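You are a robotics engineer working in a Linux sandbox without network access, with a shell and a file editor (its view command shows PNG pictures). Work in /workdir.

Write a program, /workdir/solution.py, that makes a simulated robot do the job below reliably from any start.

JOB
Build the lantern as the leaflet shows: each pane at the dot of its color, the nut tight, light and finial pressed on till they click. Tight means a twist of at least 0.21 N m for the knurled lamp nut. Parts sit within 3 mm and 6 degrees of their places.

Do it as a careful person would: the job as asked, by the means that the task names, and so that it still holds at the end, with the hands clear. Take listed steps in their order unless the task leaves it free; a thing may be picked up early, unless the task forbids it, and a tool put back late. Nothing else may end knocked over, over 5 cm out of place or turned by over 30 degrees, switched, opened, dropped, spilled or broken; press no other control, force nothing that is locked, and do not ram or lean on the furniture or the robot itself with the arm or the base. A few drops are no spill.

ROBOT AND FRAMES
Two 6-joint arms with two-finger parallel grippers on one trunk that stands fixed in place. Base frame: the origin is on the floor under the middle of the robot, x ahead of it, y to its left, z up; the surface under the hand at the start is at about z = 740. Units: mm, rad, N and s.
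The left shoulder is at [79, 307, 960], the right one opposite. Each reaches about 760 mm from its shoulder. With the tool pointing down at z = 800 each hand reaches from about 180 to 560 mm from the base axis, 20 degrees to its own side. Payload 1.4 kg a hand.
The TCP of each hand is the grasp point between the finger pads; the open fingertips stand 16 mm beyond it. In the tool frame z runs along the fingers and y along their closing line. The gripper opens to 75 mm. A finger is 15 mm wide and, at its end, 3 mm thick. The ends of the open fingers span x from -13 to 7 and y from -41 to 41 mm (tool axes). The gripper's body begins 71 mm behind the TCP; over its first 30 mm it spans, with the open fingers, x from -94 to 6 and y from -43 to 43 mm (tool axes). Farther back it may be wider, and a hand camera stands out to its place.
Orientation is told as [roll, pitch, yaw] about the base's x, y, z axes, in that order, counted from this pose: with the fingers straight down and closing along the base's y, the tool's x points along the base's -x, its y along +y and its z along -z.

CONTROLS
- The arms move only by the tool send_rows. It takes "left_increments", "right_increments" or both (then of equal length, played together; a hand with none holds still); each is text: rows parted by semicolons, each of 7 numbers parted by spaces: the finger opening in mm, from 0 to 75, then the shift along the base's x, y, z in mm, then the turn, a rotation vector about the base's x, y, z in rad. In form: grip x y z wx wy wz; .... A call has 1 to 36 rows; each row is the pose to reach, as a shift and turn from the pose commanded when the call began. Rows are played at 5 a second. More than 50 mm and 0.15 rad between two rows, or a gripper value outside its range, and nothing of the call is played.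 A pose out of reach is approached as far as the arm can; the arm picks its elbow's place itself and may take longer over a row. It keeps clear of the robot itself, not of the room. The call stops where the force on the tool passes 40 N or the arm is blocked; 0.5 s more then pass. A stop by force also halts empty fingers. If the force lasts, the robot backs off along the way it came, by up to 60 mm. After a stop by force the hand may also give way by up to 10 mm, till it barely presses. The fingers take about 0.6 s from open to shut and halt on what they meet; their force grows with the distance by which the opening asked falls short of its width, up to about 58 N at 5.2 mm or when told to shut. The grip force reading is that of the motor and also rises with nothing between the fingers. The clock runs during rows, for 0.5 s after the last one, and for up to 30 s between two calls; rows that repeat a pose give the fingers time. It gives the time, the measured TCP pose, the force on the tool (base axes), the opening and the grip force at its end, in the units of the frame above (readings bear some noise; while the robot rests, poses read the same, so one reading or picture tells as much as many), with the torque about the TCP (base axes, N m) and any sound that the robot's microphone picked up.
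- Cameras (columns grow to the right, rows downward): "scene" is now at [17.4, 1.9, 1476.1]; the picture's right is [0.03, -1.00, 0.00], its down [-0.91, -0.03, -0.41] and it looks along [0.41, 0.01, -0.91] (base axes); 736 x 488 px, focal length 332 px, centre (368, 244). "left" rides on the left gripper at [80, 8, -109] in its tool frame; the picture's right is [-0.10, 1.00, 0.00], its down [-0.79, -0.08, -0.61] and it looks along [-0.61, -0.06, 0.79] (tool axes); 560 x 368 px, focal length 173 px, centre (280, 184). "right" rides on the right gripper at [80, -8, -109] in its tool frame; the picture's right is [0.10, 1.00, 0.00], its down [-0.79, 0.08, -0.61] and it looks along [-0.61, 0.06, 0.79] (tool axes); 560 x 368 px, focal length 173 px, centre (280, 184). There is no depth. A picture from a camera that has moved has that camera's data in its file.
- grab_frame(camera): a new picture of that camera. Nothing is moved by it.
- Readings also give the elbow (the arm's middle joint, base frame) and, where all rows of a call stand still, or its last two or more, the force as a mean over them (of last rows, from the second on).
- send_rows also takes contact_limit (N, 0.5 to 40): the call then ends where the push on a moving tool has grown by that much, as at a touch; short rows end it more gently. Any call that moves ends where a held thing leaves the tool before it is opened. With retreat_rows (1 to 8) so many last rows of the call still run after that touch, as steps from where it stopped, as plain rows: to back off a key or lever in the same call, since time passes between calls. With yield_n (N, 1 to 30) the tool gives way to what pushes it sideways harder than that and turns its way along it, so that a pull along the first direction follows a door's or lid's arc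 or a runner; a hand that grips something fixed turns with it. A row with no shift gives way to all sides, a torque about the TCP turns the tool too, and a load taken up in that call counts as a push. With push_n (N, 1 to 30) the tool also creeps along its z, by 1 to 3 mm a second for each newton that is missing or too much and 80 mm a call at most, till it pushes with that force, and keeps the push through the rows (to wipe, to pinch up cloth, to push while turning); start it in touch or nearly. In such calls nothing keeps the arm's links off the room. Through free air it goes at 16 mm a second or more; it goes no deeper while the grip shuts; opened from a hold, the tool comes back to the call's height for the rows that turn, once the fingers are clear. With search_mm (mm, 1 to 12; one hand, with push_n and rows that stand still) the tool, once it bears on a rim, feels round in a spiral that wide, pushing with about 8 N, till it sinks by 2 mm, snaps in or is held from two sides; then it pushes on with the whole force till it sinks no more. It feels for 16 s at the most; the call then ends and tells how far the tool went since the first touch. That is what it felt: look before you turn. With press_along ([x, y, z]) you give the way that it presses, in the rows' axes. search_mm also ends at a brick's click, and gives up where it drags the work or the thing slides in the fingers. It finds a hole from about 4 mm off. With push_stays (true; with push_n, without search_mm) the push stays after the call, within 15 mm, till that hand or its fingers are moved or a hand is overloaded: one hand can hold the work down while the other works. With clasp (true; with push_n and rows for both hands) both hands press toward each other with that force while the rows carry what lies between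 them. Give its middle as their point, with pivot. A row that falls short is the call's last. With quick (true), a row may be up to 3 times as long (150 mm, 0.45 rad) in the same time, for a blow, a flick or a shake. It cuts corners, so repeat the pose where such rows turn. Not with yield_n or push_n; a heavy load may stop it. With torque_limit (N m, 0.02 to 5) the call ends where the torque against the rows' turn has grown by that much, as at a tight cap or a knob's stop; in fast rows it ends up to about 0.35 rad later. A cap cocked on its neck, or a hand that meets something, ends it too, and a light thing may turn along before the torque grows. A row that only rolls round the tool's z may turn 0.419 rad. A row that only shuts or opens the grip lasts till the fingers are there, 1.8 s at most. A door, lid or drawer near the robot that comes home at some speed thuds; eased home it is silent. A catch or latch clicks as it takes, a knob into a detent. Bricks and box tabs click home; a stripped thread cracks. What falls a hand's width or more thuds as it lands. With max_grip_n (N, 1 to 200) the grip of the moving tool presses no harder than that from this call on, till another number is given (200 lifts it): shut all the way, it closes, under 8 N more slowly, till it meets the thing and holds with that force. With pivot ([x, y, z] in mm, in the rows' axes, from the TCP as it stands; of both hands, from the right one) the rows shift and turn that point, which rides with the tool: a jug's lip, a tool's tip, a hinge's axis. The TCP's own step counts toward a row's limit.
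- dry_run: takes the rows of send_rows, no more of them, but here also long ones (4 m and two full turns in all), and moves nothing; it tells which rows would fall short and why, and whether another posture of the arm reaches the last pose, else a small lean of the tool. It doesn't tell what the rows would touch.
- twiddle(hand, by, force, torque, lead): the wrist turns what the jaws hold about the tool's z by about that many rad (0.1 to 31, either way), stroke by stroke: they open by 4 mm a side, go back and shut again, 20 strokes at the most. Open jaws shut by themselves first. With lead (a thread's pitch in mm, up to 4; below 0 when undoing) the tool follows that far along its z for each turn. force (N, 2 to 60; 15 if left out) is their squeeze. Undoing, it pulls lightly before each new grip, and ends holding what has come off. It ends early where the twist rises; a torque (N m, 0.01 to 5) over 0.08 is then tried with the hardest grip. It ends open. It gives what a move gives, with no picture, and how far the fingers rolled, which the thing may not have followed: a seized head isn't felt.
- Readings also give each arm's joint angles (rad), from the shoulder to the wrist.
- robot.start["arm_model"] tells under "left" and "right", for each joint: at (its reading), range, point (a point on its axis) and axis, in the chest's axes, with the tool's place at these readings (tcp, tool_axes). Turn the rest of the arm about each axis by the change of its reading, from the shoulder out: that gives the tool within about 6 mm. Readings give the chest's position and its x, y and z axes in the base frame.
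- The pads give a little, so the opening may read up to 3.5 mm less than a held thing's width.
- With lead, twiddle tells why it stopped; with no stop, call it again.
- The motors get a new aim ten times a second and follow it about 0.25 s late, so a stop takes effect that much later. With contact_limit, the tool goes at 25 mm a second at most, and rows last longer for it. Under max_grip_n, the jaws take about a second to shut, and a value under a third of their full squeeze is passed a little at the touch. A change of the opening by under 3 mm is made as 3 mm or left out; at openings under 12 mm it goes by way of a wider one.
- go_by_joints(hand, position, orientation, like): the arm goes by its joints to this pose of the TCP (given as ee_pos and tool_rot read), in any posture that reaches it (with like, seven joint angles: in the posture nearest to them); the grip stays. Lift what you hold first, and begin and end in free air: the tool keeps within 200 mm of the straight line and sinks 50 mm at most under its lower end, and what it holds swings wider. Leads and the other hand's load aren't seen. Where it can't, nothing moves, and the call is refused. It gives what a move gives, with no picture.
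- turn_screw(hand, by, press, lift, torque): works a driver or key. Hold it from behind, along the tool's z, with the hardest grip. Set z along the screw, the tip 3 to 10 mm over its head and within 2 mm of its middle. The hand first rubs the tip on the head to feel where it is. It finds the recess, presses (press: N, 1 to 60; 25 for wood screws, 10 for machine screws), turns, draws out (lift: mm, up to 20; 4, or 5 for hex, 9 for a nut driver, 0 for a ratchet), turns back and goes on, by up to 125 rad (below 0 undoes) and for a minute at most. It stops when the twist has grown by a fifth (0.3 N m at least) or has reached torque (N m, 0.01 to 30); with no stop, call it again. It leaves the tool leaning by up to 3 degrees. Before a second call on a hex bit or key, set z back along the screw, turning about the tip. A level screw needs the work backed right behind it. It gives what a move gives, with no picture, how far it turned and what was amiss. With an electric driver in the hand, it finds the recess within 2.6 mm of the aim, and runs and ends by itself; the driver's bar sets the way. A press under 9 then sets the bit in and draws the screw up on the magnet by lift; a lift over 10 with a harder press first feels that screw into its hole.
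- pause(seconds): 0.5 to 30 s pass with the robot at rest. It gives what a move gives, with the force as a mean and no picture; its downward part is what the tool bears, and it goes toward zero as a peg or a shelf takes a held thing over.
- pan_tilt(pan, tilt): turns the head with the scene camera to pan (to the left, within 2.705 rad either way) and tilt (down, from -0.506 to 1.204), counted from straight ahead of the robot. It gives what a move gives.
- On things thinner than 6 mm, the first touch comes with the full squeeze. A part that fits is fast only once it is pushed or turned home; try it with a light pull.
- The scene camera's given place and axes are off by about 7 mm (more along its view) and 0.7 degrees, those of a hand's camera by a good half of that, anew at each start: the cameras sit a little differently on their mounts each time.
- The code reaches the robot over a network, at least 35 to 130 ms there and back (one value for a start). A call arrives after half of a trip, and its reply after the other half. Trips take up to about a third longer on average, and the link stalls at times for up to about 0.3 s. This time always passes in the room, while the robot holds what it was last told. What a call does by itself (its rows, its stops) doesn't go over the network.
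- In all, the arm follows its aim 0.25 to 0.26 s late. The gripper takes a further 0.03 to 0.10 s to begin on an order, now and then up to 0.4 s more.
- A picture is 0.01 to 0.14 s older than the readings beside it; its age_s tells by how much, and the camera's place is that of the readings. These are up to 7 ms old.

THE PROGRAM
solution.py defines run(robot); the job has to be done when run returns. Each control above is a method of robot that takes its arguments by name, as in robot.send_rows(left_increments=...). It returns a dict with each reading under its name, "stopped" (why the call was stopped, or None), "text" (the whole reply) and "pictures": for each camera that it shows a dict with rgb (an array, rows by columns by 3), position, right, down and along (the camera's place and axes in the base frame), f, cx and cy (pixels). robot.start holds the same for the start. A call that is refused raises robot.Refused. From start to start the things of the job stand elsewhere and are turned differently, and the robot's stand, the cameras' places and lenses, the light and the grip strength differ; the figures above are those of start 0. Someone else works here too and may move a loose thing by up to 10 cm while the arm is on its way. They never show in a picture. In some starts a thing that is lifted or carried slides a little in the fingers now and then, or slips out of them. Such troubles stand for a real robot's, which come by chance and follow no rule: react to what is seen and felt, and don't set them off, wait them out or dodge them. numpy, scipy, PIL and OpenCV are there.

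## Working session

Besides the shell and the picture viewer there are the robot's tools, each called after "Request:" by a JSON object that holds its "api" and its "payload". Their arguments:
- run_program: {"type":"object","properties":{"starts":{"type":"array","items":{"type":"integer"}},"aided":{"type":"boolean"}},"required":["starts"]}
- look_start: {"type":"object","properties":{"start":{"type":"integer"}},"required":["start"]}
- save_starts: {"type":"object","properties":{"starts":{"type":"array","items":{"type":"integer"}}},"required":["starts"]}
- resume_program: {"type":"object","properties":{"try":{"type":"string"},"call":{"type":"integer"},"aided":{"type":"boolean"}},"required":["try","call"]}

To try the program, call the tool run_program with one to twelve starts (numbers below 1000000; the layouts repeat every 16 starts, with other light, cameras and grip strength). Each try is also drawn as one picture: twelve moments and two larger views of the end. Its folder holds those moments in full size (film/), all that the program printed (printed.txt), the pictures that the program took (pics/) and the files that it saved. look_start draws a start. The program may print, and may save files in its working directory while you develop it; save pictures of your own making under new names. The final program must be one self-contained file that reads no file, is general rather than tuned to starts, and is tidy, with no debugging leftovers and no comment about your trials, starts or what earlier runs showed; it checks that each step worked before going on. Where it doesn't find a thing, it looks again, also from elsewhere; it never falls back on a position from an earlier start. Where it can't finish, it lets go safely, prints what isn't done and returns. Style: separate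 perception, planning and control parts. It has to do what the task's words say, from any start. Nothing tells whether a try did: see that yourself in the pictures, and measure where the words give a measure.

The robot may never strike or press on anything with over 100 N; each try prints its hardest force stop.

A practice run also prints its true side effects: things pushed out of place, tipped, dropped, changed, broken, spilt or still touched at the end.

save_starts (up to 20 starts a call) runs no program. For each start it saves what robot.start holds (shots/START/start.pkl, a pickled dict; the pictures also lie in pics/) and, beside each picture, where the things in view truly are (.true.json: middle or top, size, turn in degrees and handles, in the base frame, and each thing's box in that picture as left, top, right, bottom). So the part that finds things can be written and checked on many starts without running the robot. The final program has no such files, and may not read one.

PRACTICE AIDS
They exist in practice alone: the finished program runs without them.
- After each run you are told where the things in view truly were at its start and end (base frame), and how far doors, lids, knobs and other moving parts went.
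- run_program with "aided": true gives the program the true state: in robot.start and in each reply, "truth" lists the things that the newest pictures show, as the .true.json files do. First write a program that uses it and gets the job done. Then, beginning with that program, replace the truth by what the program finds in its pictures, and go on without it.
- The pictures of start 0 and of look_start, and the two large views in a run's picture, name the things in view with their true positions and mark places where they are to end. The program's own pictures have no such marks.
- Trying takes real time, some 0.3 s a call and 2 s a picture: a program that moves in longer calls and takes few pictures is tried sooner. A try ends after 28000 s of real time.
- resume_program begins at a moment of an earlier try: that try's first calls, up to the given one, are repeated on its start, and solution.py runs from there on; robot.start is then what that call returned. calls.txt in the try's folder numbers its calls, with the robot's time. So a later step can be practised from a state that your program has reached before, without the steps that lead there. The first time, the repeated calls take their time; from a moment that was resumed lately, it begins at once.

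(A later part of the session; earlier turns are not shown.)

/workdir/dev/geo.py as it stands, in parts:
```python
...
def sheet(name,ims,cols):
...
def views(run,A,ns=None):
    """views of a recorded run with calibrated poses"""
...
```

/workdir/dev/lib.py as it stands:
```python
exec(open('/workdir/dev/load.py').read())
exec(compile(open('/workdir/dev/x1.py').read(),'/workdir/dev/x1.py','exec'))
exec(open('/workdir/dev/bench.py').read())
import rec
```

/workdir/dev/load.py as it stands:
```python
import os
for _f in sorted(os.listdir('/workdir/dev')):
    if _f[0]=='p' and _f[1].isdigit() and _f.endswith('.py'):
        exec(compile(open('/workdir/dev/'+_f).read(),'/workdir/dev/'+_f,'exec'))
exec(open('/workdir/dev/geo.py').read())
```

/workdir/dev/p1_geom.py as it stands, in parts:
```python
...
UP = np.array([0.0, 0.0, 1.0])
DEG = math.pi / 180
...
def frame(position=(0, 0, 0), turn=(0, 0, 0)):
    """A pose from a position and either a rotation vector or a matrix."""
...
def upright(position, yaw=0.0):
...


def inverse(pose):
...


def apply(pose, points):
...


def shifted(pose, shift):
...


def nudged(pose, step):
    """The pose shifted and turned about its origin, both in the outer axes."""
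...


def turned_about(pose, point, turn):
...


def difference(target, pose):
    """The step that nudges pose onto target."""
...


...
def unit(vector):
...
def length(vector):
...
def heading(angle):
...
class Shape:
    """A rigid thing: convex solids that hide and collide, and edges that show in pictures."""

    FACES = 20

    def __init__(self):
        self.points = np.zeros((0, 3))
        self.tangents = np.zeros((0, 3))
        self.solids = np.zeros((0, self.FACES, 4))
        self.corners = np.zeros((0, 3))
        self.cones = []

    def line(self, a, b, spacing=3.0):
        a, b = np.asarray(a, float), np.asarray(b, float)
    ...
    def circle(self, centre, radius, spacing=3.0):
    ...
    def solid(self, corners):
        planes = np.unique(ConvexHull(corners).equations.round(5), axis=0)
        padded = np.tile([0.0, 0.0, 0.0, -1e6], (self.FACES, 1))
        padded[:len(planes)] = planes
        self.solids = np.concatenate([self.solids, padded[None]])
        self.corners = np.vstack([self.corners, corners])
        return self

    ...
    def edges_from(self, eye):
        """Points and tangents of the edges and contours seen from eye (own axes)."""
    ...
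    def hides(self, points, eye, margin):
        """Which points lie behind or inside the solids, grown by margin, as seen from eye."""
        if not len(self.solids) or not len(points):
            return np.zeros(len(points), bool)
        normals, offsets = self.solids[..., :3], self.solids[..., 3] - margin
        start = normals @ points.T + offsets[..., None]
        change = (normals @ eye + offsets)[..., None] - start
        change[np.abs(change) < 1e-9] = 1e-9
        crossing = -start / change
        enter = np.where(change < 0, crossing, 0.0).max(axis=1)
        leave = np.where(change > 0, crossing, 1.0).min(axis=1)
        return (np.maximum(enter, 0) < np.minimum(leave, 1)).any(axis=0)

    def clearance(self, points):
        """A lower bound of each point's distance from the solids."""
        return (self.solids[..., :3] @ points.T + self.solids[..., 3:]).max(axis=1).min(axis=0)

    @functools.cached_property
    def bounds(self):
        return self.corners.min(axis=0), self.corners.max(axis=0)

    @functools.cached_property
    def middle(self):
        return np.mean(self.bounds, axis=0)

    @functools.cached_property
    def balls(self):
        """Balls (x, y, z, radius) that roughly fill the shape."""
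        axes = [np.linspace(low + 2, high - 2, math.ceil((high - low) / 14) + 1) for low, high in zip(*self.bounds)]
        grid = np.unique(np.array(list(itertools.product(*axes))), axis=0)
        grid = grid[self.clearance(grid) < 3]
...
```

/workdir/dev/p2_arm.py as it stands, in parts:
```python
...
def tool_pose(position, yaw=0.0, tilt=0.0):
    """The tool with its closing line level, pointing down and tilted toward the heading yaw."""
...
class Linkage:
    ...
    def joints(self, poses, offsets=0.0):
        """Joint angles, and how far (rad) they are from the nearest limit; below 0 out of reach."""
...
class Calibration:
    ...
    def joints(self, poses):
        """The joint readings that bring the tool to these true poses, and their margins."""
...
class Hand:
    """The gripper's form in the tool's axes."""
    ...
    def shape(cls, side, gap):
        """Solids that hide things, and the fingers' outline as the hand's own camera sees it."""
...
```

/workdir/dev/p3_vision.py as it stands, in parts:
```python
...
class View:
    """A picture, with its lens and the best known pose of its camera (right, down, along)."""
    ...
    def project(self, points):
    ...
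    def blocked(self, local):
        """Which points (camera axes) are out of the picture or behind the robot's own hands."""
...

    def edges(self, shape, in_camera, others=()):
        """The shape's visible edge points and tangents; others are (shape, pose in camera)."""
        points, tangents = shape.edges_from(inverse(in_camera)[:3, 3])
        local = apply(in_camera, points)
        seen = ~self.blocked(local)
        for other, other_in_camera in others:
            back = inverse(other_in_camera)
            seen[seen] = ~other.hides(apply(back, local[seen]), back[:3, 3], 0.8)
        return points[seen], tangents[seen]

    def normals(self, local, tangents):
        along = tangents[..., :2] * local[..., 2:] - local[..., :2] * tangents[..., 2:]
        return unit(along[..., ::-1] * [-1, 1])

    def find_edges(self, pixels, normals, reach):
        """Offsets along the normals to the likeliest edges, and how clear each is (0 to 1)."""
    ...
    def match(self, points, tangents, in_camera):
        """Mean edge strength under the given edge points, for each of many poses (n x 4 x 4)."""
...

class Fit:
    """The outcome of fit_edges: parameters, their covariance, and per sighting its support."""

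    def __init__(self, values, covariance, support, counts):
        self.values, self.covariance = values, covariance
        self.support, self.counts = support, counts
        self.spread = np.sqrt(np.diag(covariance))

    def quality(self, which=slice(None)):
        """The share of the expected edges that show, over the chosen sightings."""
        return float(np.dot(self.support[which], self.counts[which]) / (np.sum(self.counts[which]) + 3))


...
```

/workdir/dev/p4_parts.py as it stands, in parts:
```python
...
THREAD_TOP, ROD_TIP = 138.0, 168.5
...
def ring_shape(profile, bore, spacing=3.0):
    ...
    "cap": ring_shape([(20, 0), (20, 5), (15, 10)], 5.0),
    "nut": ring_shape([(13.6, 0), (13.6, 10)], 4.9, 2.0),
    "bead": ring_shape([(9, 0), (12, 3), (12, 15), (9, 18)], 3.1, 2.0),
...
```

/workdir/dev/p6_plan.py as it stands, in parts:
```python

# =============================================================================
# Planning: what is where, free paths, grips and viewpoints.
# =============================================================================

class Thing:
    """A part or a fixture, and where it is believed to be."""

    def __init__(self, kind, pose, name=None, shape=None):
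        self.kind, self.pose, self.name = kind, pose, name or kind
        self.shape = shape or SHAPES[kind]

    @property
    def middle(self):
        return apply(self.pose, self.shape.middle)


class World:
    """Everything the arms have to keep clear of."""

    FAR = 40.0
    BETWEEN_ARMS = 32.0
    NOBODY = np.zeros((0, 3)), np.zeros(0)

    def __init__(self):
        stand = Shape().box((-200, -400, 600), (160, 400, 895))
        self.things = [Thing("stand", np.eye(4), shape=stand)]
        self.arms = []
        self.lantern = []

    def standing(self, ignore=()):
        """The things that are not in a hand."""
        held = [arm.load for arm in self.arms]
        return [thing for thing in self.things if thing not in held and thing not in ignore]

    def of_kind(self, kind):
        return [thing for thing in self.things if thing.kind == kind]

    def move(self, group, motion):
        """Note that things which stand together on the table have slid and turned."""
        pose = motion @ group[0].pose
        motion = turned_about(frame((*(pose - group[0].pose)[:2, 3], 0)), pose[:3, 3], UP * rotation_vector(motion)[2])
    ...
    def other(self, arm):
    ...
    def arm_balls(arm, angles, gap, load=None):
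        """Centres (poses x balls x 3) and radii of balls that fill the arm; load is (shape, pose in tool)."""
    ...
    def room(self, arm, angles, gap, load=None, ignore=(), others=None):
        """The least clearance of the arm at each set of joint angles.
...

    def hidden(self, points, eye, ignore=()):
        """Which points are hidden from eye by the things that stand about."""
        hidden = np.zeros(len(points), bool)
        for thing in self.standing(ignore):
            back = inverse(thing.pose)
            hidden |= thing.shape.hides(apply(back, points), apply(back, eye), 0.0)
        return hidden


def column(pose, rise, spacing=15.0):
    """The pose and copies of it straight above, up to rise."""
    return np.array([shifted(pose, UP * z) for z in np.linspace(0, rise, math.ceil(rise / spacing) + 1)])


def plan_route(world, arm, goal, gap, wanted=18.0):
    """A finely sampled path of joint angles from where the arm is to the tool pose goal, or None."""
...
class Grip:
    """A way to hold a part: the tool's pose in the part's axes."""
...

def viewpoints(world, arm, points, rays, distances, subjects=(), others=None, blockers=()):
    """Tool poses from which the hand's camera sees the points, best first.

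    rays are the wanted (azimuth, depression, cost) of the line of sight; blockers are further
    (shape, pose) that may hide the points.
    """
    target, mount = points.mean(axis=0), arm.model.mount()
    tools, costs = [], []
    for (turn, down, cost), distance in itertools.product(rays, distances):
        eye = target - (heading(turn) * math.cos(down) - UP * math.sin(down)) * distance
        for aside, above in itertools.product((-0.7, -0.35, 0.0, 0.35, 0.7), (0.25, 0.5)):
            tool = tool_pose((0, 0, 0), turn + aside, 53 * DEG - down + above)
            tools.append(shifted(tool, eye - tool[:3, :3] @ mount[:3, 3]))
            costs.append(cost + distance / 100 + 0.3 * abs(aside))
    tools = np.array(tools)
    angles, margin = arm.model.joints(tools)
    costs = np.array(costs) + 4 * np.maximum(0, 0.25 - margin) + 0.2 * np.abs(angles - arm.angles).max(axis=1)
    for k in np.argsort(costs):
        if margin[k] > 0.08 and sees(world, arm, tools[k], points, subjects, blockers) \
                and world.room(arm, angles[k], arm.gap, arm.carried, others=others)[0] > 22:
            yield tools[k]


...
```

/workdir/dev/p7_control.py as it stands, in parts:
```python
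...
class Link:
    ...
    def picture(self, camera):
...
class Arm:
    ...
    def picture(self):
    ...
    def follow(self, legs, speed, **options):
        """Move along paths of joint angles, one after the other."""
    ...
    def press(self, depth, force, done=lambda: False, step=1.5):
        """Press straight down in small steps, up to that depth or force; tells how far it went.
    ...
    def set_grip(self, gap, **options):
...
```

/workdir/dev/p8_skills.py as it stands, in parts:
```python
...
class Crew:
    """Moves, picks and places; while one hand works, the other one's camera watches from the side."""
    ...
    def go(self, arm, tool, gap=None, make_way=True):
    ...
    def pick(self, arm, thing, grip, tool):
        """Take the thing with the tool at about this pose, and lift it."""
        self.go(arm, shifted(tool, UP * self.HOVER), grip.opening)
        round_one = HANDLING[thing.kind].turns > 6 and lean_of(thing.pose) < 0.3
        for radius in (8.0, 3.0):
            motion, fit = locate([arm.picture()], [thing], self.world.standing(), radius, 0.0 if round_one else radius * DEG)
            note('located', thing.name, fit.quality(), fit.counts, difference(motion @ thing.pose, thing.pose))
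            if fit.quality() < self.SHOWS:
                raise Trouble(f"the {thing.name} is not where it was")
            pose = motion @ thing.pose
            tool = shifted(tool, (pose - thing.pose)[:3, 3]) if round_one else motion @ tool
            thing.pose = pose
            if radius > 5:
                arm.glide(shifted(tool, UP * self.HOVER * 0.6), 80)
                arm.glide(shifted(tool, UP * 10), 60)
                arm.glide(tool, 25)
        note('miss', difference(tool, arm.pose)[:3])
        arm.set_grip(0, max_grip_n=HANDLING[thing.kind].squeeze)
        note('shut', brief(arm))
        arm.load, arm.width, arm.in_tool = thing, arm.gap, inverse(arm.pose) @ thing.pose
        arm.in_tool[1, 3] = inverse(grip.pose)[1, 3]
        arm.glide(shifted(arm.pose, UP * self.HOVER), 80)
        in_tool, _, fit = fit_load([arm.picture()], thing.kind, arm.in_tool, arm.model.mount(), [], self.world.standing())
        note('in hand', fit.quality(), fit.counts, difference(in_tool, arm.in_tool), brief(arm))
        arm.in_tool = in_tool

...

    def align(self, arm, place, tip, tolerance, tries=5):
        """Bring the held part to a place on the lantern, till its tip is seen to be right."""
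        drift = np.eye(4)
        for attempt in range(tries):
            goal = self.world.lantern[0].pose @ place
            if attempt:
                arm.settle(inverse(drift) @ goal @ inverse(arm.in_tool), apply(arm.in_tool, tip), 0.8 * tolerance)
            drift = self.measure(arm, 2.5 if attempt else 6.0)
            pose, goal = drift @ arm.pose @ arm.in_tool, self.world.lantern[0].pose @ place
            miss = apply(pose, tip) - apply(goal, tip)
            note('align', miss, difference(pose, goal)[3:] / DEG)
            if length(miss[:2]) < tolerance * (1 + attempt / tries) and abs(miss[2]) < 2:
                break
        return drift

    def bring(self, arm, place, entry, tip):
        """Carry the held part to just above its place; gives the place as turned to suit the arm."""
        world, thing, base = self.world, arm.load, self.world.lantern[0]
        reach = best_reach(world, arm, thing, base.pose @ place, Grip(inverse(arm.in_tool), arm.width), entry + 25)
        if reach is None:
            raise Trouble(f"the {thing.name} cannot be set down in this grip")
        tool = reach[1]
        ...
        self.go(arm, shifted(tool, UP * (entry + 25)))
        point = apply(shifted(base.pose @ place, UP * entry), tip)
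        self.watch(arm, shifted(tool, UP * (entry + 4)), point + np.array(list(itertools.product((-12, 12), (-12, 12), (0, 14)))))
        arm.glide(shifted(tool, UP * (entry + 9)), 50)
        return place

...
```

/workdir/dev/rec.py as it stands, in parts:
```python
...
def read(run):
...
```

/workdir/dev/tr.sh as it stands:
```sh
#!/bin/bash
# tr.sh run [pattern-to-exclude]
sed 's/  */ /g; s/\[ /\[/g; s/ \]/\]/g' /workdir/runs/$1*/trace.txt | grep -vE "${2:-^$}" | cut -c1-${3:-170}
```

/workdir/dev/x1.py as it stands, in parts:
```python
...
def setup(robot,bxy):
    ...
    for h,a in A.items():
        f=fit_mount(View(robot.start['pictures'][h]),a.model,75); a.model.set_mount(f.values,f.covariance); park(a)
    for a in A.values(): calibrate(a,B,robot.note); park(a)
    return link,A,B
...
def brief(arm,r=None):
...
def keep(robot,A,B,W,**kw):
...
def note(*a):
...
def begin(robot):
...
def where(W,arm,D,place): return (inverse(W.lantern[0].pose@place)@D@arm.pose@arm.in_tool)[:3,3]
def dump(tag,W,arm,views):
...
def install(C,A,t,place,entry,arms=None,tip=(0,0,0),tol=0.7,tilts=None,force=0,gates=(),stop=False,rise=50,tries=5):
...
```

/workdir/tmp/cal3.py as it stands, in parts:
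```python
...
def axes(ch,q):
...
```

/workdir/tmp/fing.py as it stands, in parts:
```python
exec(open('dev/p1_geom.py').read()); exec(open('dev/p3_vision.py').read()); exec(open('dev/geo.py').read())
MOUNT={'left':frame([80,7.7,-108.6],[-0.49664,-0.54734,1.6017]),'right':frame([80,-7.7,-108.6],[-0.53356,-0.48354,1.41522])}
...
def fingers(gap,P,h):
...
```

```bash
cd /workdir; mkdir -p old; cp -r dev old/dev_a; python - <<'E'
import re
p='dev/p1_geom.py'; s=open(p).read()
s=s.replace('''    FACES = 20

''','')
s=s.replace('''        self.solids = np.zeros((0, self.FACES, 4))
''','''        self.planes = np.zeros((0, 4))
        self.solids = []
''')
s=s.replace('''        planes = np.unique(ConvexHull(corners).equations.round(5), axis=0)
        padded = np.tile([0.0, 0.0, 0.0, -1e6], (self.FACES, 1))
        padded[:len(planes)] = planes
        self.solids = np.concatenate([self.solids, padded[None]])
''','''        self.solids.append(len(self.planes))
        self.planes = np.vstack([self.planes, np.unique(ConvexHull(corners).equations.round(5), axis=0)])
''')
a=s.index("        if not len(self.solids) or not len(points):"); b=s.index("    @functools.cached_property\n    def bounds")
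s=s[:a]+'''        if not self.solids or not len(points):
            return np.zeros(len(points), bool)
        start = (self.planes[:, :3] @ points.T + self.planes[:, 3:] - margin).astype(np.float32)
        change = (self.planes @ np.r_[eye, 1.0] - margin).astype(np.float32)[:, None] - start
        crossing = -start / np.where(change == 0, np.float32(1e-9), change)
        enter = np.maximum.reduceat(np.where(change < 0, crossing, 0), self.solids)
        leave = np.minimum.reduceat(np.where(change >= 0, crossing, 1), self.solids)
        return (np.maximum(enter, 0) < np.minimum(leave, 1)).any(axis=0)

    def clearance(self, points):
        """A lower bound of each point's distance from the solids."""
        return np.maximum.reduceat(self.planes[:, :3] @ points.T + self.planes[:, 3:], self.solids).min(axis=0)

'''+s[b:]
s=s.replace('''    @functools.cached_property
    def balls(self):''','''    @functools.cached_property
    def radius(self):
        return float(np.linalg.norm(self.corners - self.middle, axis=1).max())

    @functools.cached_property
    def balls(self):''')
open(p,'w').write(s)

p='dev/p3_vision.py'; s=open(p).read()
a=s.index("    def edges(self, shape, in_camera"); b=s.index("    def normals(self")
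s=s[:a]+s[b:]
a=s.index("class Fit:")
s=s[:a]+'''def hidden_by(things, points, eye, margin=0.8):
    """Which points lie behind these things, as seen from eye."""
    hidden = np.zeros(len(points), bool)
    rays, distances = unit(points - eye), np.linalg.norm(points - eye, axis=1)
    for thing in things:
        line, radius = thing.middle - eye, thing.shape.radius + margin
        along = rays @ line
        near = ~hidden & (line @ line - along ** 2 < radius ** 2) & (along - radius < distances) & (along > -radius)
        if near.any():
            back = inverse(thing.pose)
            hidden[near] = thing.shape.hides(apply(back, points[near]), apply(back, eye), margin)
    return hidden


def visible_edges(group, things, eye, hidden=lambda points: np.zeros(len(points), bool)):
    """Points and tangents (base frame) along those edges of the group that show from eye."""
    found = []
    for thing in group:
        points, tangents = thing.shape.edges_from(apply(inverse(thing.pose), eye))
        edges = np.c_[apply(thing.pose, points), tangents @ thing.pose[:3, :3].T]
        edges = edges[~hidden(edges[:, :3])]
        found.append(edges[~hidden_by([other for other in things if other is not thing], edges[:, :3], eye)])
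    return np.hsplit(np.vstack(found), 2)


class Outline:
    """The edges of a group of things that a view should show."""

    def __init__(self, view, group, things=()):
        self.view, back = view, inverse(view.pose)
        self.points, self.tangents = visible_edges(group, things, view.pose[:3, 3],
                                                   lambda points: view.blocked(apply(back, points)))

    def scores(self, to_camera, most=140):
        """How well the edges show, summed, for each of many maps from the base frame to the camera's."""
        if not len(self.points):
            return np.zeros(len(to_camera))
        chosen = np.linspace(0, len(self.points) - 1, min(most, len(self.points))).astype(int)
        return len(self.points) * np.concatenate([self.view.match(self.points[chosen], self.tangents[chosen], part)
                                                  for part in np.array_split(to_camera, len(to_camera) // 500 + 1)])


class Fit:
    """The outcome of fit_edges: parameters, their covariance, and per outline its points and hits."""

    def __init__(self, values, covariance, hits, counts):
        self.values, self.covariance = values, covariance
        self.hits, self.counts = np.array(hits), np.array(counts)

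    def quality(self, which=slice(None)):
        """The share of the expected edges that show, over the chosen outlines."""
        return float(np.sum(self.hits[which]) / (np.sum(self.counts[which]) + 3))


def fit_edges(outlines, to_cameras, spread, start=None, reaches=(2.5, 1.8, 1.3, 1.2)):
    """Adjust parameters till the outlines lie on edges in the pictures.

    to_cameras(values) gives for each outline the map from its points to its camera's axes;
    spread is the prior standard deviation of each parameter about zero.
    """
    spread = np.asarray(spread, float)
    values = np.zeros(len(spread)) if start is None else np.array(start, float)
    pixel_noise = 0.6
    for reach in reaches:
        found = []
        for outline, to_camera in zip(outlines, to_cameras(values)):
            view, local = outline.view, apply(to_camera, outline.points)
            pixels, normals = view.pixels(local), view.normals(local, outline.tangents @ to_camera[:3, :3].T)
            offsets, clarity = view.find_edges(pixels, normals, reach) if len(local) else ([], [])
            found.append((normals, (pixels * normals).sum(axis=1) + offsets, clarity))

        def misses(trial):
            return np.concatenate([
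                (outline.view.pixels(apply(to_camera, outline.points)) * normals).sum(axis=1) - lines
                for outline, (normals, lines, _), to_camera in zip(outlines, found, to_cameras(trial))])

        clarity = np.concatenate([entry[2] for entry in found])
        miss = misses(values)
        slopes = np.column_stack([(misses(values + step) - miss) / 1e-3 for step in np.diag(spread * 1e-3)])
        scaled = values / spread
        for width in (0.5 * reach, 0.35 * reach, 0.3 * reach):
            weights = clarity / (1 + (miss / width) ** 2) ** 2 / pixel_noise ** 2
            information = slopes.T @ (slopes * weights[:, None]) + np.eye(len(spread))
            step = -np.linalg.solve(information, slopes.T @ (weights * miss) + scaled)
            scaled, miss = scaled + step, miss + slopes @ step
        values = scaled * spread
    counts = [len(outline.points) for outline in outlines]
    hits = [part.sum() for part in np.split(clarity * (np.abs(miss) < 0.7), np.cumsum(counts)[:-1])]
    return Fit(values, np.linalg.inv(information) * np.outer(spread, spread), hits, counts)
'''
open(p,'w').write(s)

open('dev/p5_see.py','w').write('''

# =============================================================================
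# Perception, part 2: where things stand, and how a part lies in the hand.
# =============================================================================

def motions_about(pose, radius, spacing, turns=((0, 0, 0),), axes=(0, 1)):
    """Rigid motions that turn about the pose's origin and shift over a grid along two of its axes."""
    line = np.arange(-round(radius / spacing), round(radius / spacing) + 1) * spacing
    shifts = np.zeros((len(line) ** 2, 4, 4))
    shifts[:, list(axes), 3] = list(itertools.product(line, line))
    return pose @ np.concatenate([frame(turn=turn) + shifts for turn in turns]) @ inverse(pose)


def turns_up_to(angle, step, axis=UP):
    return np.linspace(-angle, angle, 2 * math.ceil(angle / step) + 1)[:, None] * axis


def best_motion(outlines, motions, doubt=0.06):
    """Of many rigid motions, the one after which the outlines show best; small ones are favoured."""
    points = np.vstack([outline.points for outline in outlines])
    if not len(points):
        return np.eye(4)
    scores = sum(outline.scores(inverse(outline.view.pose) @ motions) for outline in outlines) / (len(points) + 10)
    corners = np.c_[[points.min(axis=0), points.max(axis=0)], [1, 1]].T
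    sizes = np.linalg.norm(motions @ corners - corners, axis=1).mean(axis=1)
    return motions[np.argmax(scores - doubt * sizes / max(sizes.max(), 1e-6))]


def moved(group, things, motion):
    """Copies of the group after the motion, and the things with these copies in their place."""
    copies = [Thing(thing.kind, motion @ thing.pose, shape=thing.shape) for thing in group]
    return copies, copies + [thing for thing in things if thing not in group]


def locate(views, group, things, radius=6.0, turn=0.0, spread=(4, 4, 0.7, 0.003, 0.003, 0.1)):
    """Look for things that stand together near where they are believed; gives their motion and the fit."""
    anchor = upright(group[0].middle)
    spacing = max(0.8, min(length(group[0].middle - view.pose[:3, 3]) / view.focal for view in views))
    guess = best_motion([Outline(view, group, things) for view in views],
                        motions_about(anchor, radius, spacing, turns_up_to(turn, 2 * spacing / group[0].shape.radius)))
    group, things = moved(group, things, guess)
    anchor = guess @ anchor

    def motion(step):
        return nudged(anchor, step) @ inverse(anchor)

    fit = fit_edges([Outline(view, group, things) for view in views],
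                    lambda step: [inverse(view.pose) @ motion(step) for view in views], spread)
    return motion(fit.values) @ guess, fit


def register(outline, anchor, slide=6.0, sweep=1.5 * DEG):
    """The step that puts a camera right by the outline of known things, and how well they then show.

    Either the camera is a little off its reckoned pose, or the things have slid about anchor.
    """
    pose = outline.view.pose
    turns = np.arange(-sweep, sweep, 0.9 / outline.view.focal)
    searches = [np.eye(4)[None], pose @ np.array([frame(turn=(a, b, 0)) for a in turns for b in turns]) @ inverse(pose),
                motions_about(anchor, slide, 1.2, turns_up_to(0.5 * slide * DEG, 1.2 * DEG))]
    best = None
    for motions in searches:
        fit = fit_edges([outline], lambda step: [inverse(nudged(pose, step))], (4, 4, 3, 0.015, 0.015, 0.025),
                        difference(inverse(best_motion([outline], motions)) @ pose, pose))
        if best is None or fit.quality() > best.quality() + 0.01:
            best = fit
    return best.values, best.quality()


Sighting = collections.namedtuple("Sighting", "in_tool tool slid part marks")


def fit_load(views, kind, in_tool, mount, landmarks, things, slide=4.0):
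    """Fit a held part and the landmarks about it in the holder's view (the first) and in others.

    The part may have slid between the pads by that much. Gives its pose in the tool, the pose of
    that tool, how the landmarks have slid, and for each view how well part and landmarks show.
    """
    held = Thing(kind, views[0].pose @ inverse(mount) @ in_tool)
    anchor = upright(landmarks[0].pose[:3, 3]) if landmarks else np.eye(4)
    marks = [Outline(view, landmarks, things + [held]) for view in views] if landmarks else []
    steps = [register(outline, anchor)[0] for outline in marks] or [np.zeros(6)] * len(views)
    reckoned = [view.pose for view in views]
    for view, step in zip(views, steps):
        view.pose = nudged(view.pose, step)
    tool = views[0].pose @ inverse(mount)
    held.pose = tool @ in_tool
    turns = turns_up_to(slide * 1.5 * DEG, 1.5 * DEG, np.array([0.0, 1.0, 0.0]))
    held.pose = best_motion([Outline(view, [held], things) for view in views],
                            motions_about(tool @ frame(Grip.PINCH), slide, 0.8, turns, (0, 2)), 0.1) @ held.pose
    in_tool = inverse(tool) @ held.pose
    parts = [Outline(view, [held], things) for view in views]

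    def unpack(values):
        grasp = turned_about(shifted(in_tool, values[:3]), Grip.PINCH, values[3:6])
        slid = anchor @ upright((*values[6:8], 0), values[8]) @ inverse(anchor)
        return grasp, slid, [nudged(pose, step) for pose, step in zip(reckoned, values[9:].reshape(-1, 6))]

    def to_cameras(values):
        grasp, slid, cameras = unpack(values)
        motion = cameras[0] @ inverse(held.pose @ inverse(grasp) @ mount)
        return [inverse(camera) @ motion for camera in cameras] + [inverse(camera) @ slid for camera in cameras]

    camera_spread = np.array([1.0, 1.0, 1.0, 0.005, 0.005, 0.005]) * (1.0 if landmarks else 0.01)
    fit = fit_edges(parts + marks, to_cameras,
                    np.r_[2.0, 0.5, 2.0, 0.015, 0.06, 0.015, 2.0, 2.0, 0.02, np.tile(camera_spread, len(views))],
                    np.r_[np.zeros(9), np.ravel(steps)])
    grasp, slid, cameras = unpack(fit.values)
    qualities = [fit.quality(k) for k in range(len(parts + marks))]
    note('   fit', np.array(qualities), fit.counts, 'sd', np.sqrt(np.diag(fit.covariance))[:3])
    return Sighting(grasp, cameras[0] @ inverse(mount), slid, fit.quality(slice(len(views))), fit.quality(slice(len(views), None)))
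''')

p='dev/p6_plan.py'; s=open(p).read()
a=s.index("    def hidden(self, points"); b=s.index("def column(")
s=s[:a].rstrip()+"\n\n\n"+s[b:]
a=s.index("def viewpoints(")
s=s[:a]+'''def viewpoints(world, arm, points, rays, distances, others=None):
    """Tool poses from which the hand's camera has the points in view, best first.

    rays are the wanted (azimuth, depression) of the line of sight, each with a function that gives
    the cost of an eye on it.
    """
    target, mount = points.mean(axis=0), arm.model.mount()
    tools, costs, eyes = [], [], []
    for (turn, down), distance in itertools.product(rays[0], distances):
        eye = target - (heading(turn) * math.cos(down) - UP * math.sin(down)) * distance
        for aside, above in itertools.product((-0.7, -0.35, 0.0, 0.35, 0.7), (0.25, 0.5)):
            tool = tool_pose((0, 0, 0), turn + aside, 53 * DEG - down + above)
            tools.append(shifted(tool, eye - tool[:3, :3] @ mount[:3, 3]))
            costs.append(distance / 100 + 0.3 * abs(aside))
            eyes.append((turn, down))
    angles, margin = arm.model.joints(np.array(tools))
    usable = np.flatnonzero(margin > 0.08)
    ray_costs = {ray: rays[1](*ray) for ray in {eyes[k] for k in usable}}
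    costs = np.array(costs) + 4 * np.maximum(0, 0.25 - margin) + 0.2 * np.abs(angles - arm.angles).max(axis=1)
    for k in sorted(usable, key=lambda k: costs[k] + ray_costs[eyes[k]]):
        if np.isfinite(ray_costs[eyes[k]]) and in_view(arm, tools[k], points) \\
                and world.room(arm, angles[k], arm.gap, arm.carried, others=others)[0] > 20:
            yield tools[k]


def in_view(arm, tool, points):
    """Whether the points are in the hand camera's picture, and clear of its own fingers."""
    camera = tool @ arm.model.mount()
    local = apply(inverse(camera), points)
    return np.all(np.abs(local[:, :2]) < local[:, 2:] * (1.3, 0.85)) and not np.any(
        Hand.shape(arm.side, round(arm.gap)).hides(apply(inverse(tool), points), arm.model.mount()[:3, 3], 3.0))
'''
open(p,'w').write(s)
E
cat > dev/bench.py <<'E'
"""offline replay of measurements"""
def loads(path):
    f=open(path,'rb')
    while True:
        try: yield pickle.load(f)
        except EOFError: return
def mk(t):
    if t[3] is not None and not hasattr(t[3],'planes'): t=(*t[:3],Shape().solid(t[3].corners))
    return Thing(*t)
def cases(run,tag='measure'):
    import rec
    L=rec.read(run)
    for d in loads(glob.glob(f'/workdir/runs/{run}*/dumps.pkl')[0]):
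        if d['tag']!=tag: continue
        k=len(d['poses']); d['pics']=[list(L[d['n']-k+1+i][3]['pictures'].values())[0] for i in range(k)]; d['run']=run
        yield d
def scene(d):
    vs=[View(p) for p in d['pics']]
    for v,P,T,g,M,s in zip(vs,d['poses'],d['tools'],d['gaps'],d['mounts'],(d['side'],-d['side'])):
        v.pose=P.copy(); v.tool=T; v.blockers=[(Hand.shape(s,round(g)),inverse(M),1.5)]
    if len(vs)>1: vs[1].blockers.append((Hand.shape(d['side'],round(d['gaps'][0])),inverse(vs[1].pose)@vs[0].tool,2.0))
    things=[mk(t) for t in d['things']]
    return vs,things,[things[k] for k in d['lantern']]
def overlay(v,group,things,sc=2,half=None,centre=None,label=None):
    im=cv2.resize(v.rgb[:,:,::-1].clip(0,255).astype(np.uint8),None,fx=sc,fy=sc,interpolation=cv2.INTER_CUBIC)
    for i,t in enumerate(group):
        for p in v.project(Outline(v,[t],things).points): cv2.circle(im,tuple(int(round(x)) for x in (p+0.5)*sc-0.5),1,(255,0,255) if i else (255,255,0),-1)
    if half:
        h=np.broadcast_to(half,2); c=np.clip(v.project(group[0].middle if centre is None else centre),h,v.size-h).astype(int); im=im[(c[1]-h[1])*sc:(c[1]+h[1])*sc,(c[0]-h[0])*sc:(c[0]+h[0])*sc].copy()
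    im=im[::-1,::-1].copy() if v.focal<250 else im
    if label: cv2.putText(im,str(label),(3,14),0,0.5,(0,255,255),1)
    return im
E
sed -i 's/W.things+=\[Thing(\*t) for t in d\[.things.\]\]/W.things+=[mk(t) for t in d["things"]]/' dev/x1.py
cat > tmp/b1.py <<'E'
import sys; sys.path.insert(0,'/workdir/dev')
from lib import *
import lib
lib.note=lambda *a: print(*[np.round(x,2) if isinstance(x,(np.ndarray,float)) else x for x in a],end=' ')
for run in ('021','022','023'):
  for d in list(cases(run))[::2]:
    vs,things,L=scene(d); t0=time.process_time()
    print(d['n'],d['kind'],end=' ')
    s=fit_load(vs,d['kind'],d['in_tool'],d['mount'],L,things,3)
    print('dG',difference(s.in_tool,d['in_tool'])[:3].round(1),'slid',difference(s.slid@L[0].pose,L[0].pose)[[0,1,5]].round(2),'%.2fs'%(time.process_time()-t0))
E
python tmp/b1.py | sed 's/  */ /g'
```

```text
449 pane fit [0.61 0.76 0.6 0.61] [ 101 56 888 1083] sd [0.29 0.17 0.43] dG [-1.6 -0.2 2.1] slid [0.34 1.69 0. ] 0.36s
461 pane fit [0.63 0.83 0.62 0.61] [ 97 58 890 1079] sd [0.34 0.16 0.42] dG [ 0.2 0.1 -0.2] slid [-0.39 -0.41 0. ] 0.32s
497 pane fit [0.61 0.67 0.57 0.66] [105 78 818 579] sd [0.29 0.16 0.32] dG [ 0. -0. 2.4] slid [-1.26 -1.9 -0. ] 0.30s
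514 pane fit [0.61 0.69 0.55 0.68] [102 79 820 584] sd [0.27 0.16 0.33] dG [-0.1 -0. -0.1] slid [ 0.64 -0.55 0. ] 0.29s
551 pane fit [0.61 0.79 0.58 0.64] [101 85 708 789] sd [0.28 0.18 0.29] dG [-4.3 0.2 1.8] slid [-0.25 0.59 -0. ] 0.31s
560 pane fit [0.59 0.76 0.57 0.68] [101 88 738 777] sd [0.27 0.18 0.27] dG [ 0.1 -0. 0.1] slid [1.44 0.2 0. ] 0.31s
594 pane fit [0.51 0.82 0.55 0.58] [104 81 782 592] sd [0.23 0.18 0.27] dG [ 1.1 -0.4 1.2] slid [ 1.08 -0.7 0. ] 0.31s
620 pane fit [0. 0.36 0.61 0.54] [ 0 2 587 545] sd [1.75 0.5 1.42] dG [-0.3 0. -0.1] slid [-0.69 1.68 0.01] 0.28s
645 pane fit [0.66 0.76 0.6 0.59] [102 65 731 771] sd [0.37 0.16 0.43] dG [ 0.1 0.1 -0.2] slid [ 0.47 0.02 -0. ] 0.31s
683 roof fit [0.7 0.7 0.57 0.56] [250 218 279 661] sd [0.05 0.07 0.11] dG [-0. 0.1 0. ] slid [-0.91 -1. 0. ] 0.24s
693 roof fit [0.68 0.7 0.57 0.56] [250 215 284 649] sd [0.05 0.07 0.11] dG [-0. -0. 0.] slid [ 1.35 -0.44 -0. ] 0.27s
706 roof fit [0.65 0.72 0.66 0.61] [222 198 123 85] sd [0.06 0.07 0.13] dG [ 0.5 0. -1.4] slid [-0.45 -0.56 0. ] 0.20s
733 cap fit [0.52 0. 0.58 0.59] [ 83 0 331 262] sd [0.55 0.18 0.93] dG [0.1 0. 0.1] slid [ 2.04 0.11 -0. ] 0.23s
753 cap fit [0.5 0. 0.59 0.59] [ 68 0 360 263] sd [0.7 0.22 1.15] dG [ 0.1 0. -0.1] slid [-0.96 1.4 -0. ] 0.20s
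768 nut fit [0.65 0. 0.62 0.59] [ 62 0 389 264] sd [0.69 0.23 1.09] dG [ 0.4 0.1 -0.4] slid [-0.54 0.85 -0. ] 0.27s
777 nut fit [0.67 0. 0.65 0.59] [ 65 0 332 266] sd [0.58 0.18 0.94] dG [ 0.1 0. -0.2] slid [-0.78 -0.01 0. ] 0.22s
792 nut fit [0.5 0. 0.57 0.59] [ 57 0 352 266] sd [0.65 0.18 1.01] dG [0. 0. 0.6] slid [ 0.07 0.86 -0. ] 0.22s
803 nut fit [0.59 0. 0.6 0.61] [ 55 0 344 266] sd [0.71 0.2 1.04] dG [ 0.8 0. -0.3] slid [ 0.27 0.37 -0. ] 0.22s
```

```bash
cd /workdir; dev/tr.sh 021 | sed -n '/\[59[0-9]\]/,/\[63[0-9]\]/p' | head -40; cat > tmp/b2.py <<'E'
import sys; sys.path.insert(0,'/workdir/dev')
from lib import *
ims=[]
for d in cases('021'):
    if d['n'] in (620,):
        vs,things,L=scene(d); held=Thing('pane',vs[0].tool@d['in_tool']); print(d['in_tool'],held.pose)
        ims+=[overlay(v,[held]+L,things+[held],1) for v in vs]
sheet('m',ims,2)
E
python tmp/b2.py
```

```text
[590] watch from [374.19 59.61 956.61]
[594] lantern [1.98 -1.9 -0.2 -0.01] 0.51 reg [0.56 0.58] part [0.53 0.86] [103, 76] dG [1.03 -0.39 1.21 0.01 0.02 0.01] drift [-0.15 -0.59 0.25]
[594] align [-2.9 2.73 5.77] [-0.39 1.14 -0.29]
[603] lantern [0.14 -0.19 -0.39 0.] 0.49 reg [0.55 0.58] part [0.63 0.86] [102, 80] dG [-0.15 0.18 0.1 -0. 0. -0.01] drift [-0.12 -0.97 0.68]
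[603] align [-0.53 0.24 0.65] [0.07 0.16 0.42]
[608] enter 10.68 [0.21 0.48 89.48] p [386.6 -53.7 936.2] F [-1.5 -0.7 2.3] T [-0.01 0.13 0.02] gap 3.1/58 
[614] sank 81.92 [1.52 0.04 7.55] p [388.2 -53.5 854.3] F [-1.2 -0.8 2.7] T [0.01 0.08 0.] gap 3.1/58 
[618] pressed 7.48 [1.57 -0.3 0.07] p [388.4 -53.7 846.8] F [-1.1 -0.6 5.4] T [-0.01 0.11 -0.06] gap 3.1/59 
[620] lantern [0.06 1.26 -0.23 0.01] 0.49 reg [0.61 0.53] part [0. 0.86] [0, 1] dG [-0.13 0. -0.03 -0. -0. 0.] drift [0.13 -0.17 0.31]
[620] end [1.34 -1.06 -0.2]
[622] checkpoint
[622] PLAN blue right 35.0
[624] located blue 0.52 [113] [-3.96 1.07 -0.07 -0. -0. -0.01]
[628] located blue 0.59 [113] [-1.8 -0.3 -0.41 -0. -0. -0.]
[628] miss [-2.16 0.25 -1.45]
[629] shut p [434.2 -278.6 829.5] F [0.1 0.2 3.6] T [-0.09 0.16 0.] gap 3.1/58 
[631] in hand 0.61 [103] [-2.52 0.17 1.82 -0. -0.02 0.] p [436.2 -277.8 876.2] F [0.3 0.2 -4.4] T [-0.05 -0.07 -0.04] gap 3.1/58 
[[-0.821 -0.001 -0.57  43.682]
 [-0.002  1.     0.001 -0.015]
 [ 0.57   0.002 -0.821 73.619]
 [ 0.     0.     0.     1.   ]] [[  0.864  -0.504  -0.    393.371]
 [  0.504   0.864   0.003 -50.32 ]
 [ -0.001  -0.002   1.    762.017]
 [  0.      0.      0.      1.   ]]
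```

View /workdir/tmp/m.png

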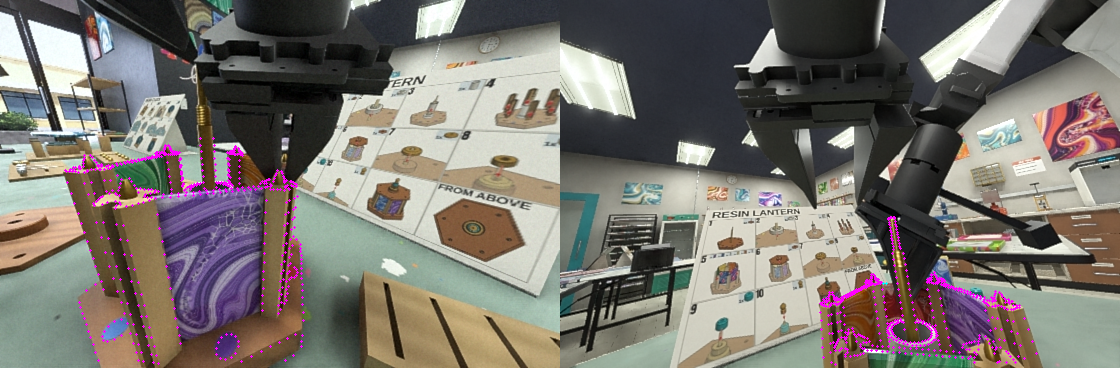

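```bash
cd /workdir; python - <<'E'
p='dev/p6_plan.py'; s=open(p).read()
a=s.index("def viewpoints("); b=s.index("def in_view(")
s=s[:a]+'''def viewpoints(world, arm, points, ray_cost, distances, downs=(15, 28, 40, 55), others=None):
    """Tool poses from which the hand's camera has the points in view, best first.

    ray_cost rates a direction of the line of sight; downs are the depressions (degrees) to try.
    """
    target, mount = points.mean(axis=0), arm.model.mount()
    rays, tools, costs, ray_of = [], [], [], []
    for turn, down in itertools.product(np.arange(-140, 141, 20) * DEG, np.array(downs) * DEG):
        rays.append(heading(turn) * math.cos(down) - UP * math.sin(down))
        for aside, above in itertools.product((-0.7, -0.35, 0.0, 0.35, 0.7), (0.15, 0.45)):
            tool = tool_pose((0, 0, 0), turn + aside, 53 * DEG - down + above)
            for distance in distances:
                tools.append(shifted(tool, target - rays[-1] * distance - tool[:3, :3] @ mount[:3, 3]))
                costs.append(distance / 100 + 0.3 * abs(aside))
                ray_of.append(len(rays) - 1)
    angles, margin = arm.model.joints(np.array(tools))
    usable = np.flatnonzero(margin > 0.08)
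    rated = {ray: ray_cost(rays[ray]) for ray in {ray_of[k] for k in usable}}
    costs = np.array(costs) + 4 * np.maximum(0, 0.25 - margin) + 0.2 * np.abs(angles - arm.angles).max(axis=1)
    for k in sorted(usable, key=lambda k: costs[k] + rated[ray_of[k]]):
        if np.isfinite(rated[ray_of[k]]) and in_view(arm, tools[k], points) \\
                and world.room(arm, angles[k], arm.gap, arm.carried, others=others)[0] > 20:
            yield tools[k]


'''+s[b:]
open(p,'w').write(s)

p='dev/p8_skills.py'; s=open(p).read()
a=s.index("        in_tool, _, fit = fit_load([arm.picture()]"); b=s.index("    def align(")
s=s[:a]+'''        seen = fit_load([arm.picture()], thing.kind, arm.in_tool, arm.model.mount(), [], self.world.standing())
        note('in hand', seen.part, difference(seen.in_tool, arm.in_tool), brief(arm))
        arm.in_tool = seen.in_tool

    def watch(self, arm, tool, tip):
        """Bring the other hand's camera to where it best sees what the worker's own cannot: how far off the tip is."""
        world, watcher = self.world, self.world.other(arm)
        held = Thing(arm.load.kind, tool @ arm.in_tool)
        things = world.standing() + [Thing("hand", tool, shape=Hand.shape(arm.side, round(arm.gap)))]
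        point = apply(held.pose, tip)
        depth = unit(point - (tool @ arm.model.mount())[:3, 3])

        def ray_cost(ray):
            points, tangents = visible_edges([held], things, point - ray * 170)
            weights = 1 / (1 + (np.linalg.norm(points - point, axis=1) / 30) ** 2)
            gain = weights @ (unit(np.cross(ray, tangents)) @ depth) ** 2
            return -1.2 * math.log(gain) + abs(ray[2] + 0.45) if gain > 1.5 else np.inf

        others = world.arm_balls(arm, arm.model.joints(np.array([tool, arm.pose]))[0], arm.gap + 20, arm.carried)
        points = point + np.array(list(itertools.product((-12, 12), (-12, 12), (-35, 15))))
        for spot in itertools.islice(viewpoints(world, watcher, points, ray_cost, (150, 190, 240, 300), others=others), 6):
            if plan_route(world, watcher, spot, watcher.gap):
                note('watch from', spot[:3, 3], ray_cost(unit(points.mean(axis=0) - (spot @ watcher.model.mount())[:3, 3])))
                return self.go(watcher, spot, make_way=False)
        note('no watcher')

    def measure(self, arm, slide=2.5):
        """See how the held part stands to the lantern. Gives the motion from the reckoned tool to the true one."""
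        world = self.world
        views = [arm.picture(), world.other(arm).picture()]
        views[1].blockers.append((Hand.shape(arm.side, round(arm.gap)), inverse(views[1].pose) @ views[0].tool, 2.0))
        dump('measure', world, arm, views)
        seen = fit_load(views, arm.load.kind, arm.in_tool, arm.model.mount(), world.lantern, world.standing(), slide)
        note('  lantern', difference(seen.slid @ world.lantern[0].pose, world.lantern[0].pose)[[0, 1, 5]],
             'dG', difference(seen.in_tool, arm.in_tool), 'drift', difference(seen.tool, views[0].tool)[:3])
        world.move(world.lantern, seen.slid)
        arm.in_tool = seen.in_tool
        return seen.tool @ inverse(views[0].tool)

'''+s[b:]
s=s.replace('''        point = apply(shifted(base.pose @ place, UP * entry), tip)
        self.watch(arm, shifted(tool, UP * (entry + 4)), point + np.array(list(itertools.product((-12, 12), (-12, 12), (0, 14)))))
''','''        self.watch(arm, shifted(tool, UP * (entry + 4)), tip)
''')
open(p,'w').write(s)
p='dev/p4_parts.py'; s=open(p).read()
s=s.replace('"nut": ring_shape([(13.6, 0), (13.6, 10)], 4.9, 2.0)','"nut": ring_shape([(13.9, 0), (13.9, 11)], 4.9, 2.0)')
open(p,'w').write(s)
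E
cat > solution.py <<'E'
import sys; sys.path.insert(0,'/workdir/dev')
from lib import *
def run(robot):
    robot=begin(robot); link,A,B,W,d=back(robot,'/workdir/runs/022_start0/ck755.pkl'); C=Crew(W)
    t=W.of_kind('nut')[0]; place=upright(UP*128)
    arm,place=install(C,A,t,place,ROD_TIP-128,stop=True)
    for gate in (ROD_TIP-128,11):
        if gate==11: note('sank',arm.press(where(W,arm,D,place)[2]-gate-9,4,step=3))
        D=C.align(arm,shifted(place,UP*(gate+3.5)),(0,0,0),0.6); h=where(W,arm,D,place)[2]
        dd=arm.press(h-max(gate-6,1.5),3.5,step=2); note('enter',dd,where(W,arm,D,place),brief(arm))
    D=C.measure(arm); note('at',where(W,arm,D,place))
    keep(robot,A,B,W,place=place,D=D)
E
python - <<'E'
import sys; sys.path.insert(0,'/workdir/dev')
from lib import *
E
ls runs/022_start0/*.pkl
```

```text
runs/022_start0/ck718.pkl
runs/022_start0/ck755.pkl
runs/022_start0/dumps.pkl
runs/022_start0/log.pkl
```

Request:
{"api": "resume_program", "payload": {"try": "022_start0", "call": 755}}

```text
start 0: the program ran to its end; ended at 1236 s after 62 calls; force stops 0; side effects: glow nut is still touched; picture: runs/025_start0/film.png
truly, at the start (base frame, mm): diffuser tube middle [516.0, -374.0, 770.0], turned 14.0 degrees; lantern post middle [415.0, 251.0, 807.0], turned -75.0 degrees; lantern post middle [427.0, 204.0, 807.0], turned -75.0 degrees; lantern post middle [439.0, 158.0, 807.0], turned -75.0 degrees; lantern post middle [461.0, 263.0, 807.0], turned -75.0 degrees; lantern post middle [473.0, 217.0, 807.0], turned -75.0 degrees; lantern post middle [486.0, 170.0, 807.0], turned -75.0 degrees; red resin pane middle [437.0, -234.0, 793.0], turned 12.0 degrees; orange resin pane middle [416.0, -134.0, 793.0], turned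 12.0 degrees; yellow resin pane middle [452.0, -300.0, 793.0], turned 12.0 degrees; green resin pane middle [430.0, -200.0, 793.0], turned 12.0 degrees; blue resin pane middle [445.0, -267.0, 793.0], turned 12.0 degrees; purple resin pane middle [423.0, -167.0, 793.0], turned 12.0 degrees; lantern roof middle [257.0, 257.0, 751.0], turned -31.0 degrees; roof cap middle [239.0, -102.0, 745.0], turned -145.0 degrees; resin bead middle [402.0, -376.0, 749.0], turned -157.0 degrees
truly, at the end (base frame, mm): lantern post middle [425.0, 44.0, 807.0], turned -90.0 degrees; lantern post middle [366.0, 78.0, 807.0], turned -30.0 degrees; lantern post middle [366.0, -58.0, 807.0], turned -90.0 degrees; lantern post middle [307.0, -24.0, 807.0], turned -151.0 degrees; lantern post middle [307.0, 44.0, 807.0], turned -90.0 degrees; yellow resin pane middle [452.0, -300.0, 793.0], turned 12.0 degrees; green resin pane middle [337.0, 62.0, 811.0], turned 30.0 degrees; blue resin pane middle [307.0, 9.0, 811.0], turned 90.0 degrees; lantern roof middle [366.0, 10.0, 871.0], turned 30.0 degrees; roof cap middle [365.0, 10.0, 887.0], turned -175.0 degrees; resin bead middle [402.0, -376.0, 749.0], turned -157.0 degrees; knurled lamp nut middle [366.0, 10.0, 903.0], turned -111.0 degrees; brass finial middle [193.0, -322.0, 749.0], turned -27.0 degrees; lantern base middle [366.0, 10.0, 836.0], turned -90.0 degrees; post holder middle [454.0, 209.0, 752.0], turned -76.0 degrees; lantern leaflet middle [704.0, -86.0, 873.0], turned -107.0 degrees
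```

```bash
cd /workdir; dev/tr.sh 025
```

```text
[755] PLAN nut left 20.0
[758] located nut 0.88 [93] [-1.62 -2.82 -0.38 0. -0. -0.]
[762] located nut 0.85 [93] [0.33 -1.97 -0.41 0. 0. 0.]
[762] miss [1.18 -2.13 -0.36]
[763] shut p [233.9 -190. 758.7] F [-0.9 2.9 2.6] T [-0.02 -0.02 -0.05] gap 25.2/38 
[765] fit [0.86] [58] sd [0.6 0.16 1.01]
[765] in hand 0.86 [-1.69 -0.12 0.94 0. -0. 0.] p [234.1 -189.2 802.] F [1. -1.9 -4.1] T [-0.05 -0.01 -0.05] gap 25.2/38 
[766] watch from [494.35 -70.79 1010.9] -3.79
[770] fit [0.54 0.51 0.56 0.6] [58 47 402 255] sd [0.27 0.21 0.36]
[770] lantern [-0.67 1.06 0.] dG [1.63 0.12 -2.37 0. 0.03 -0.] drift [-0.86 0.2 -0.72]
[770] align [-1.76 0.58 6.19] [1.03 1.37 -0.12]
[774] fit [0.47 0.53 0.59 0.58] [58 50 385 257] sd [0.26 0.19 0.33]
[774] lantern [-0.87 -0.8 -0.] dG [-0.9 -0.03 0.48 -0. -0.05 0.] drift [0.27 1.39 -0.23]
[774] align [2.84 0.79 0.5] [-1.56 -2.82 0.35]
[779] fit [0.55 0.57 0.57 0.59] [57 55 390 246] sd [0.28 0.2 0.31]
[779] lantern [-0.05 -0.18 -0.] dG [0.58 0.05 -0.22 0. 0.03 -0.] drift [-0.06 1.27 -1.07]
[779] align [-0.83 0.46 -0.99] [1.15 1.28 0.01]
[787] fit [0.54 0.49 0.57 0.59] [58 53 392 253] sd [0.27 0.2 0.34]
[787] lantern [-0.13 -0. -0.] dG [0.09 -0.01 -0.01 -0. 0.01 0.] drift [0.07 1.12 -0.88]
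[787] align [-0.12 -0.02 -0.1] [0.37 0.26 -0.06]
[794] enter 11.96 [-0.43 -0.84 31.96] p [357.5 2.4 941.6] F [2.3 -1.7 2.] T [0.06 0.04 -0.03] gap 25.2/38 
[799] sank 12.95
[801] fit [0.7 0.61 0.57 0.58] [49 42 380 237] sd [0.25 0.16 0.29]
[801] lantern [0.16 0.16 0.] dG [0.32 0.14 -0.48 -0. -0. 0.] drift [-0.23 0.62 -0.1]
[801] align [-0.26 -1.11 5.65] [0.07 -0.32 -0.14]
[806] fit [0.76 0.67 0.58 0.56] [50 44 384 237] sd [0.24 0.16 0.26]
[806] lantern [-0.01 -0.34 0.] dG [0.3 -0.04 -0.16 0. 0.02 -0.] drift [0.19 1.32 -0.41]
[806] align [0.36 0.84 -0.5] [0.87 1.13 -0.06]
[809] fit [0.68 0.64 0.58 0.58] [49 44 394 239] sd [0.25 0.16 0.27]
[809] lantern [-0.07 -0.02 -0.] dG [-0.33 0.04 0.1 -0. -0.02 0.] drift [-0. 0.96 -0.51]
[809] align [0.32 -0.52 0.7] [-0.82 -1.2 -0.07]
[815] enter 10.35 [-0.14 -0.22 4.86] p [357.5 3. 913.6] F [3.3 -1.7 9.8] T [-0.01 0.14 -0.01] gap 25.2/38 
[817] fit [0.74 0.6 0.58 0.57] [50 43 402 232] sd [0.22 0.15 0.26]
[817] lantern [-0.06 -0.02 0.] dG [0.18 -0.04 0.14 0. 0.04 -0.] drift [0.36 0.95 0.35]
[817] at [0.16 -0.34 5.54]
[817] checkpoint
```

```bash
cd /workdir; cat > solution.py <<'E'
import sys; sys.path.insert(0,'/workdir/dev')
from lib import *
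def run(robot):
    robot=begin(robot); link,A,B,W,d=back(robot,'/workdir/runs/025_start0/ck817.pkl'); C=Crew(W)
    arm=A['left']; nut=arm.load; place=d['place']
    axis=apply(arm.pose@arm.in_tool,(0,0,0)); T0=arm.pose
    phis=np.arange(-150,151,5)*DEG; P=np.array([turned_about(T0,axis,UP*p) for p in phis]); q,m=arm.model.joints(P)
    room=W.room(arm,q,40,ignore=[nut]); note('range',phis[m>0.1][[0,-1]]/DEG,room.round(0))
    ok=(m>0.1)&(room>1); lo,hi=phis[ok][[0,-1]]; note(lo/DEG,hi/DEG)
    def arc(a,b,dz=0,speed=130,**kw):
        P=np.array([shifted(turned_about(T0,axis,UP*p),UP*dz) for p in np.linspace(a,b,20)]); return arm.follow([arm.model.joints(P)[0]],speed,**kw)
    at=0; dz=0
    for s in range(4):
        for p in np.linspace(at,lo,4)[1:]:
            arc(at,p,dz); at=p; note('turn',round(p/DEG),(arm.pose@arm.in_tool)[:3,3]-axis,brief(arm))
        D=C.measure(arm); h=where(W,arm,D,place); note('at',h)
        arm.load=None; arm.set_grip(40); note('open',brief(arm))
        dz=h[2]-5.54
        arc(at,hi,dz); at=hi; note('back',(arm.pose@arm.in_tool)[:3,3]-axis,brief(arm))
        arm.set_grip(0,max_grip_n=40); arm.load=nut; note('shut',(arm.pose@arm.in_tool)[:3,3]-axis,brief(arm))
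        D=C.measure(arm); note('at',where(W,arm,D,place))
    keep(robot,A,B,W,place=place,D=D,axis=axis,T0=T0,lo=lo,hi=hi,dz=dz)
E
```

```text
(no output)
```

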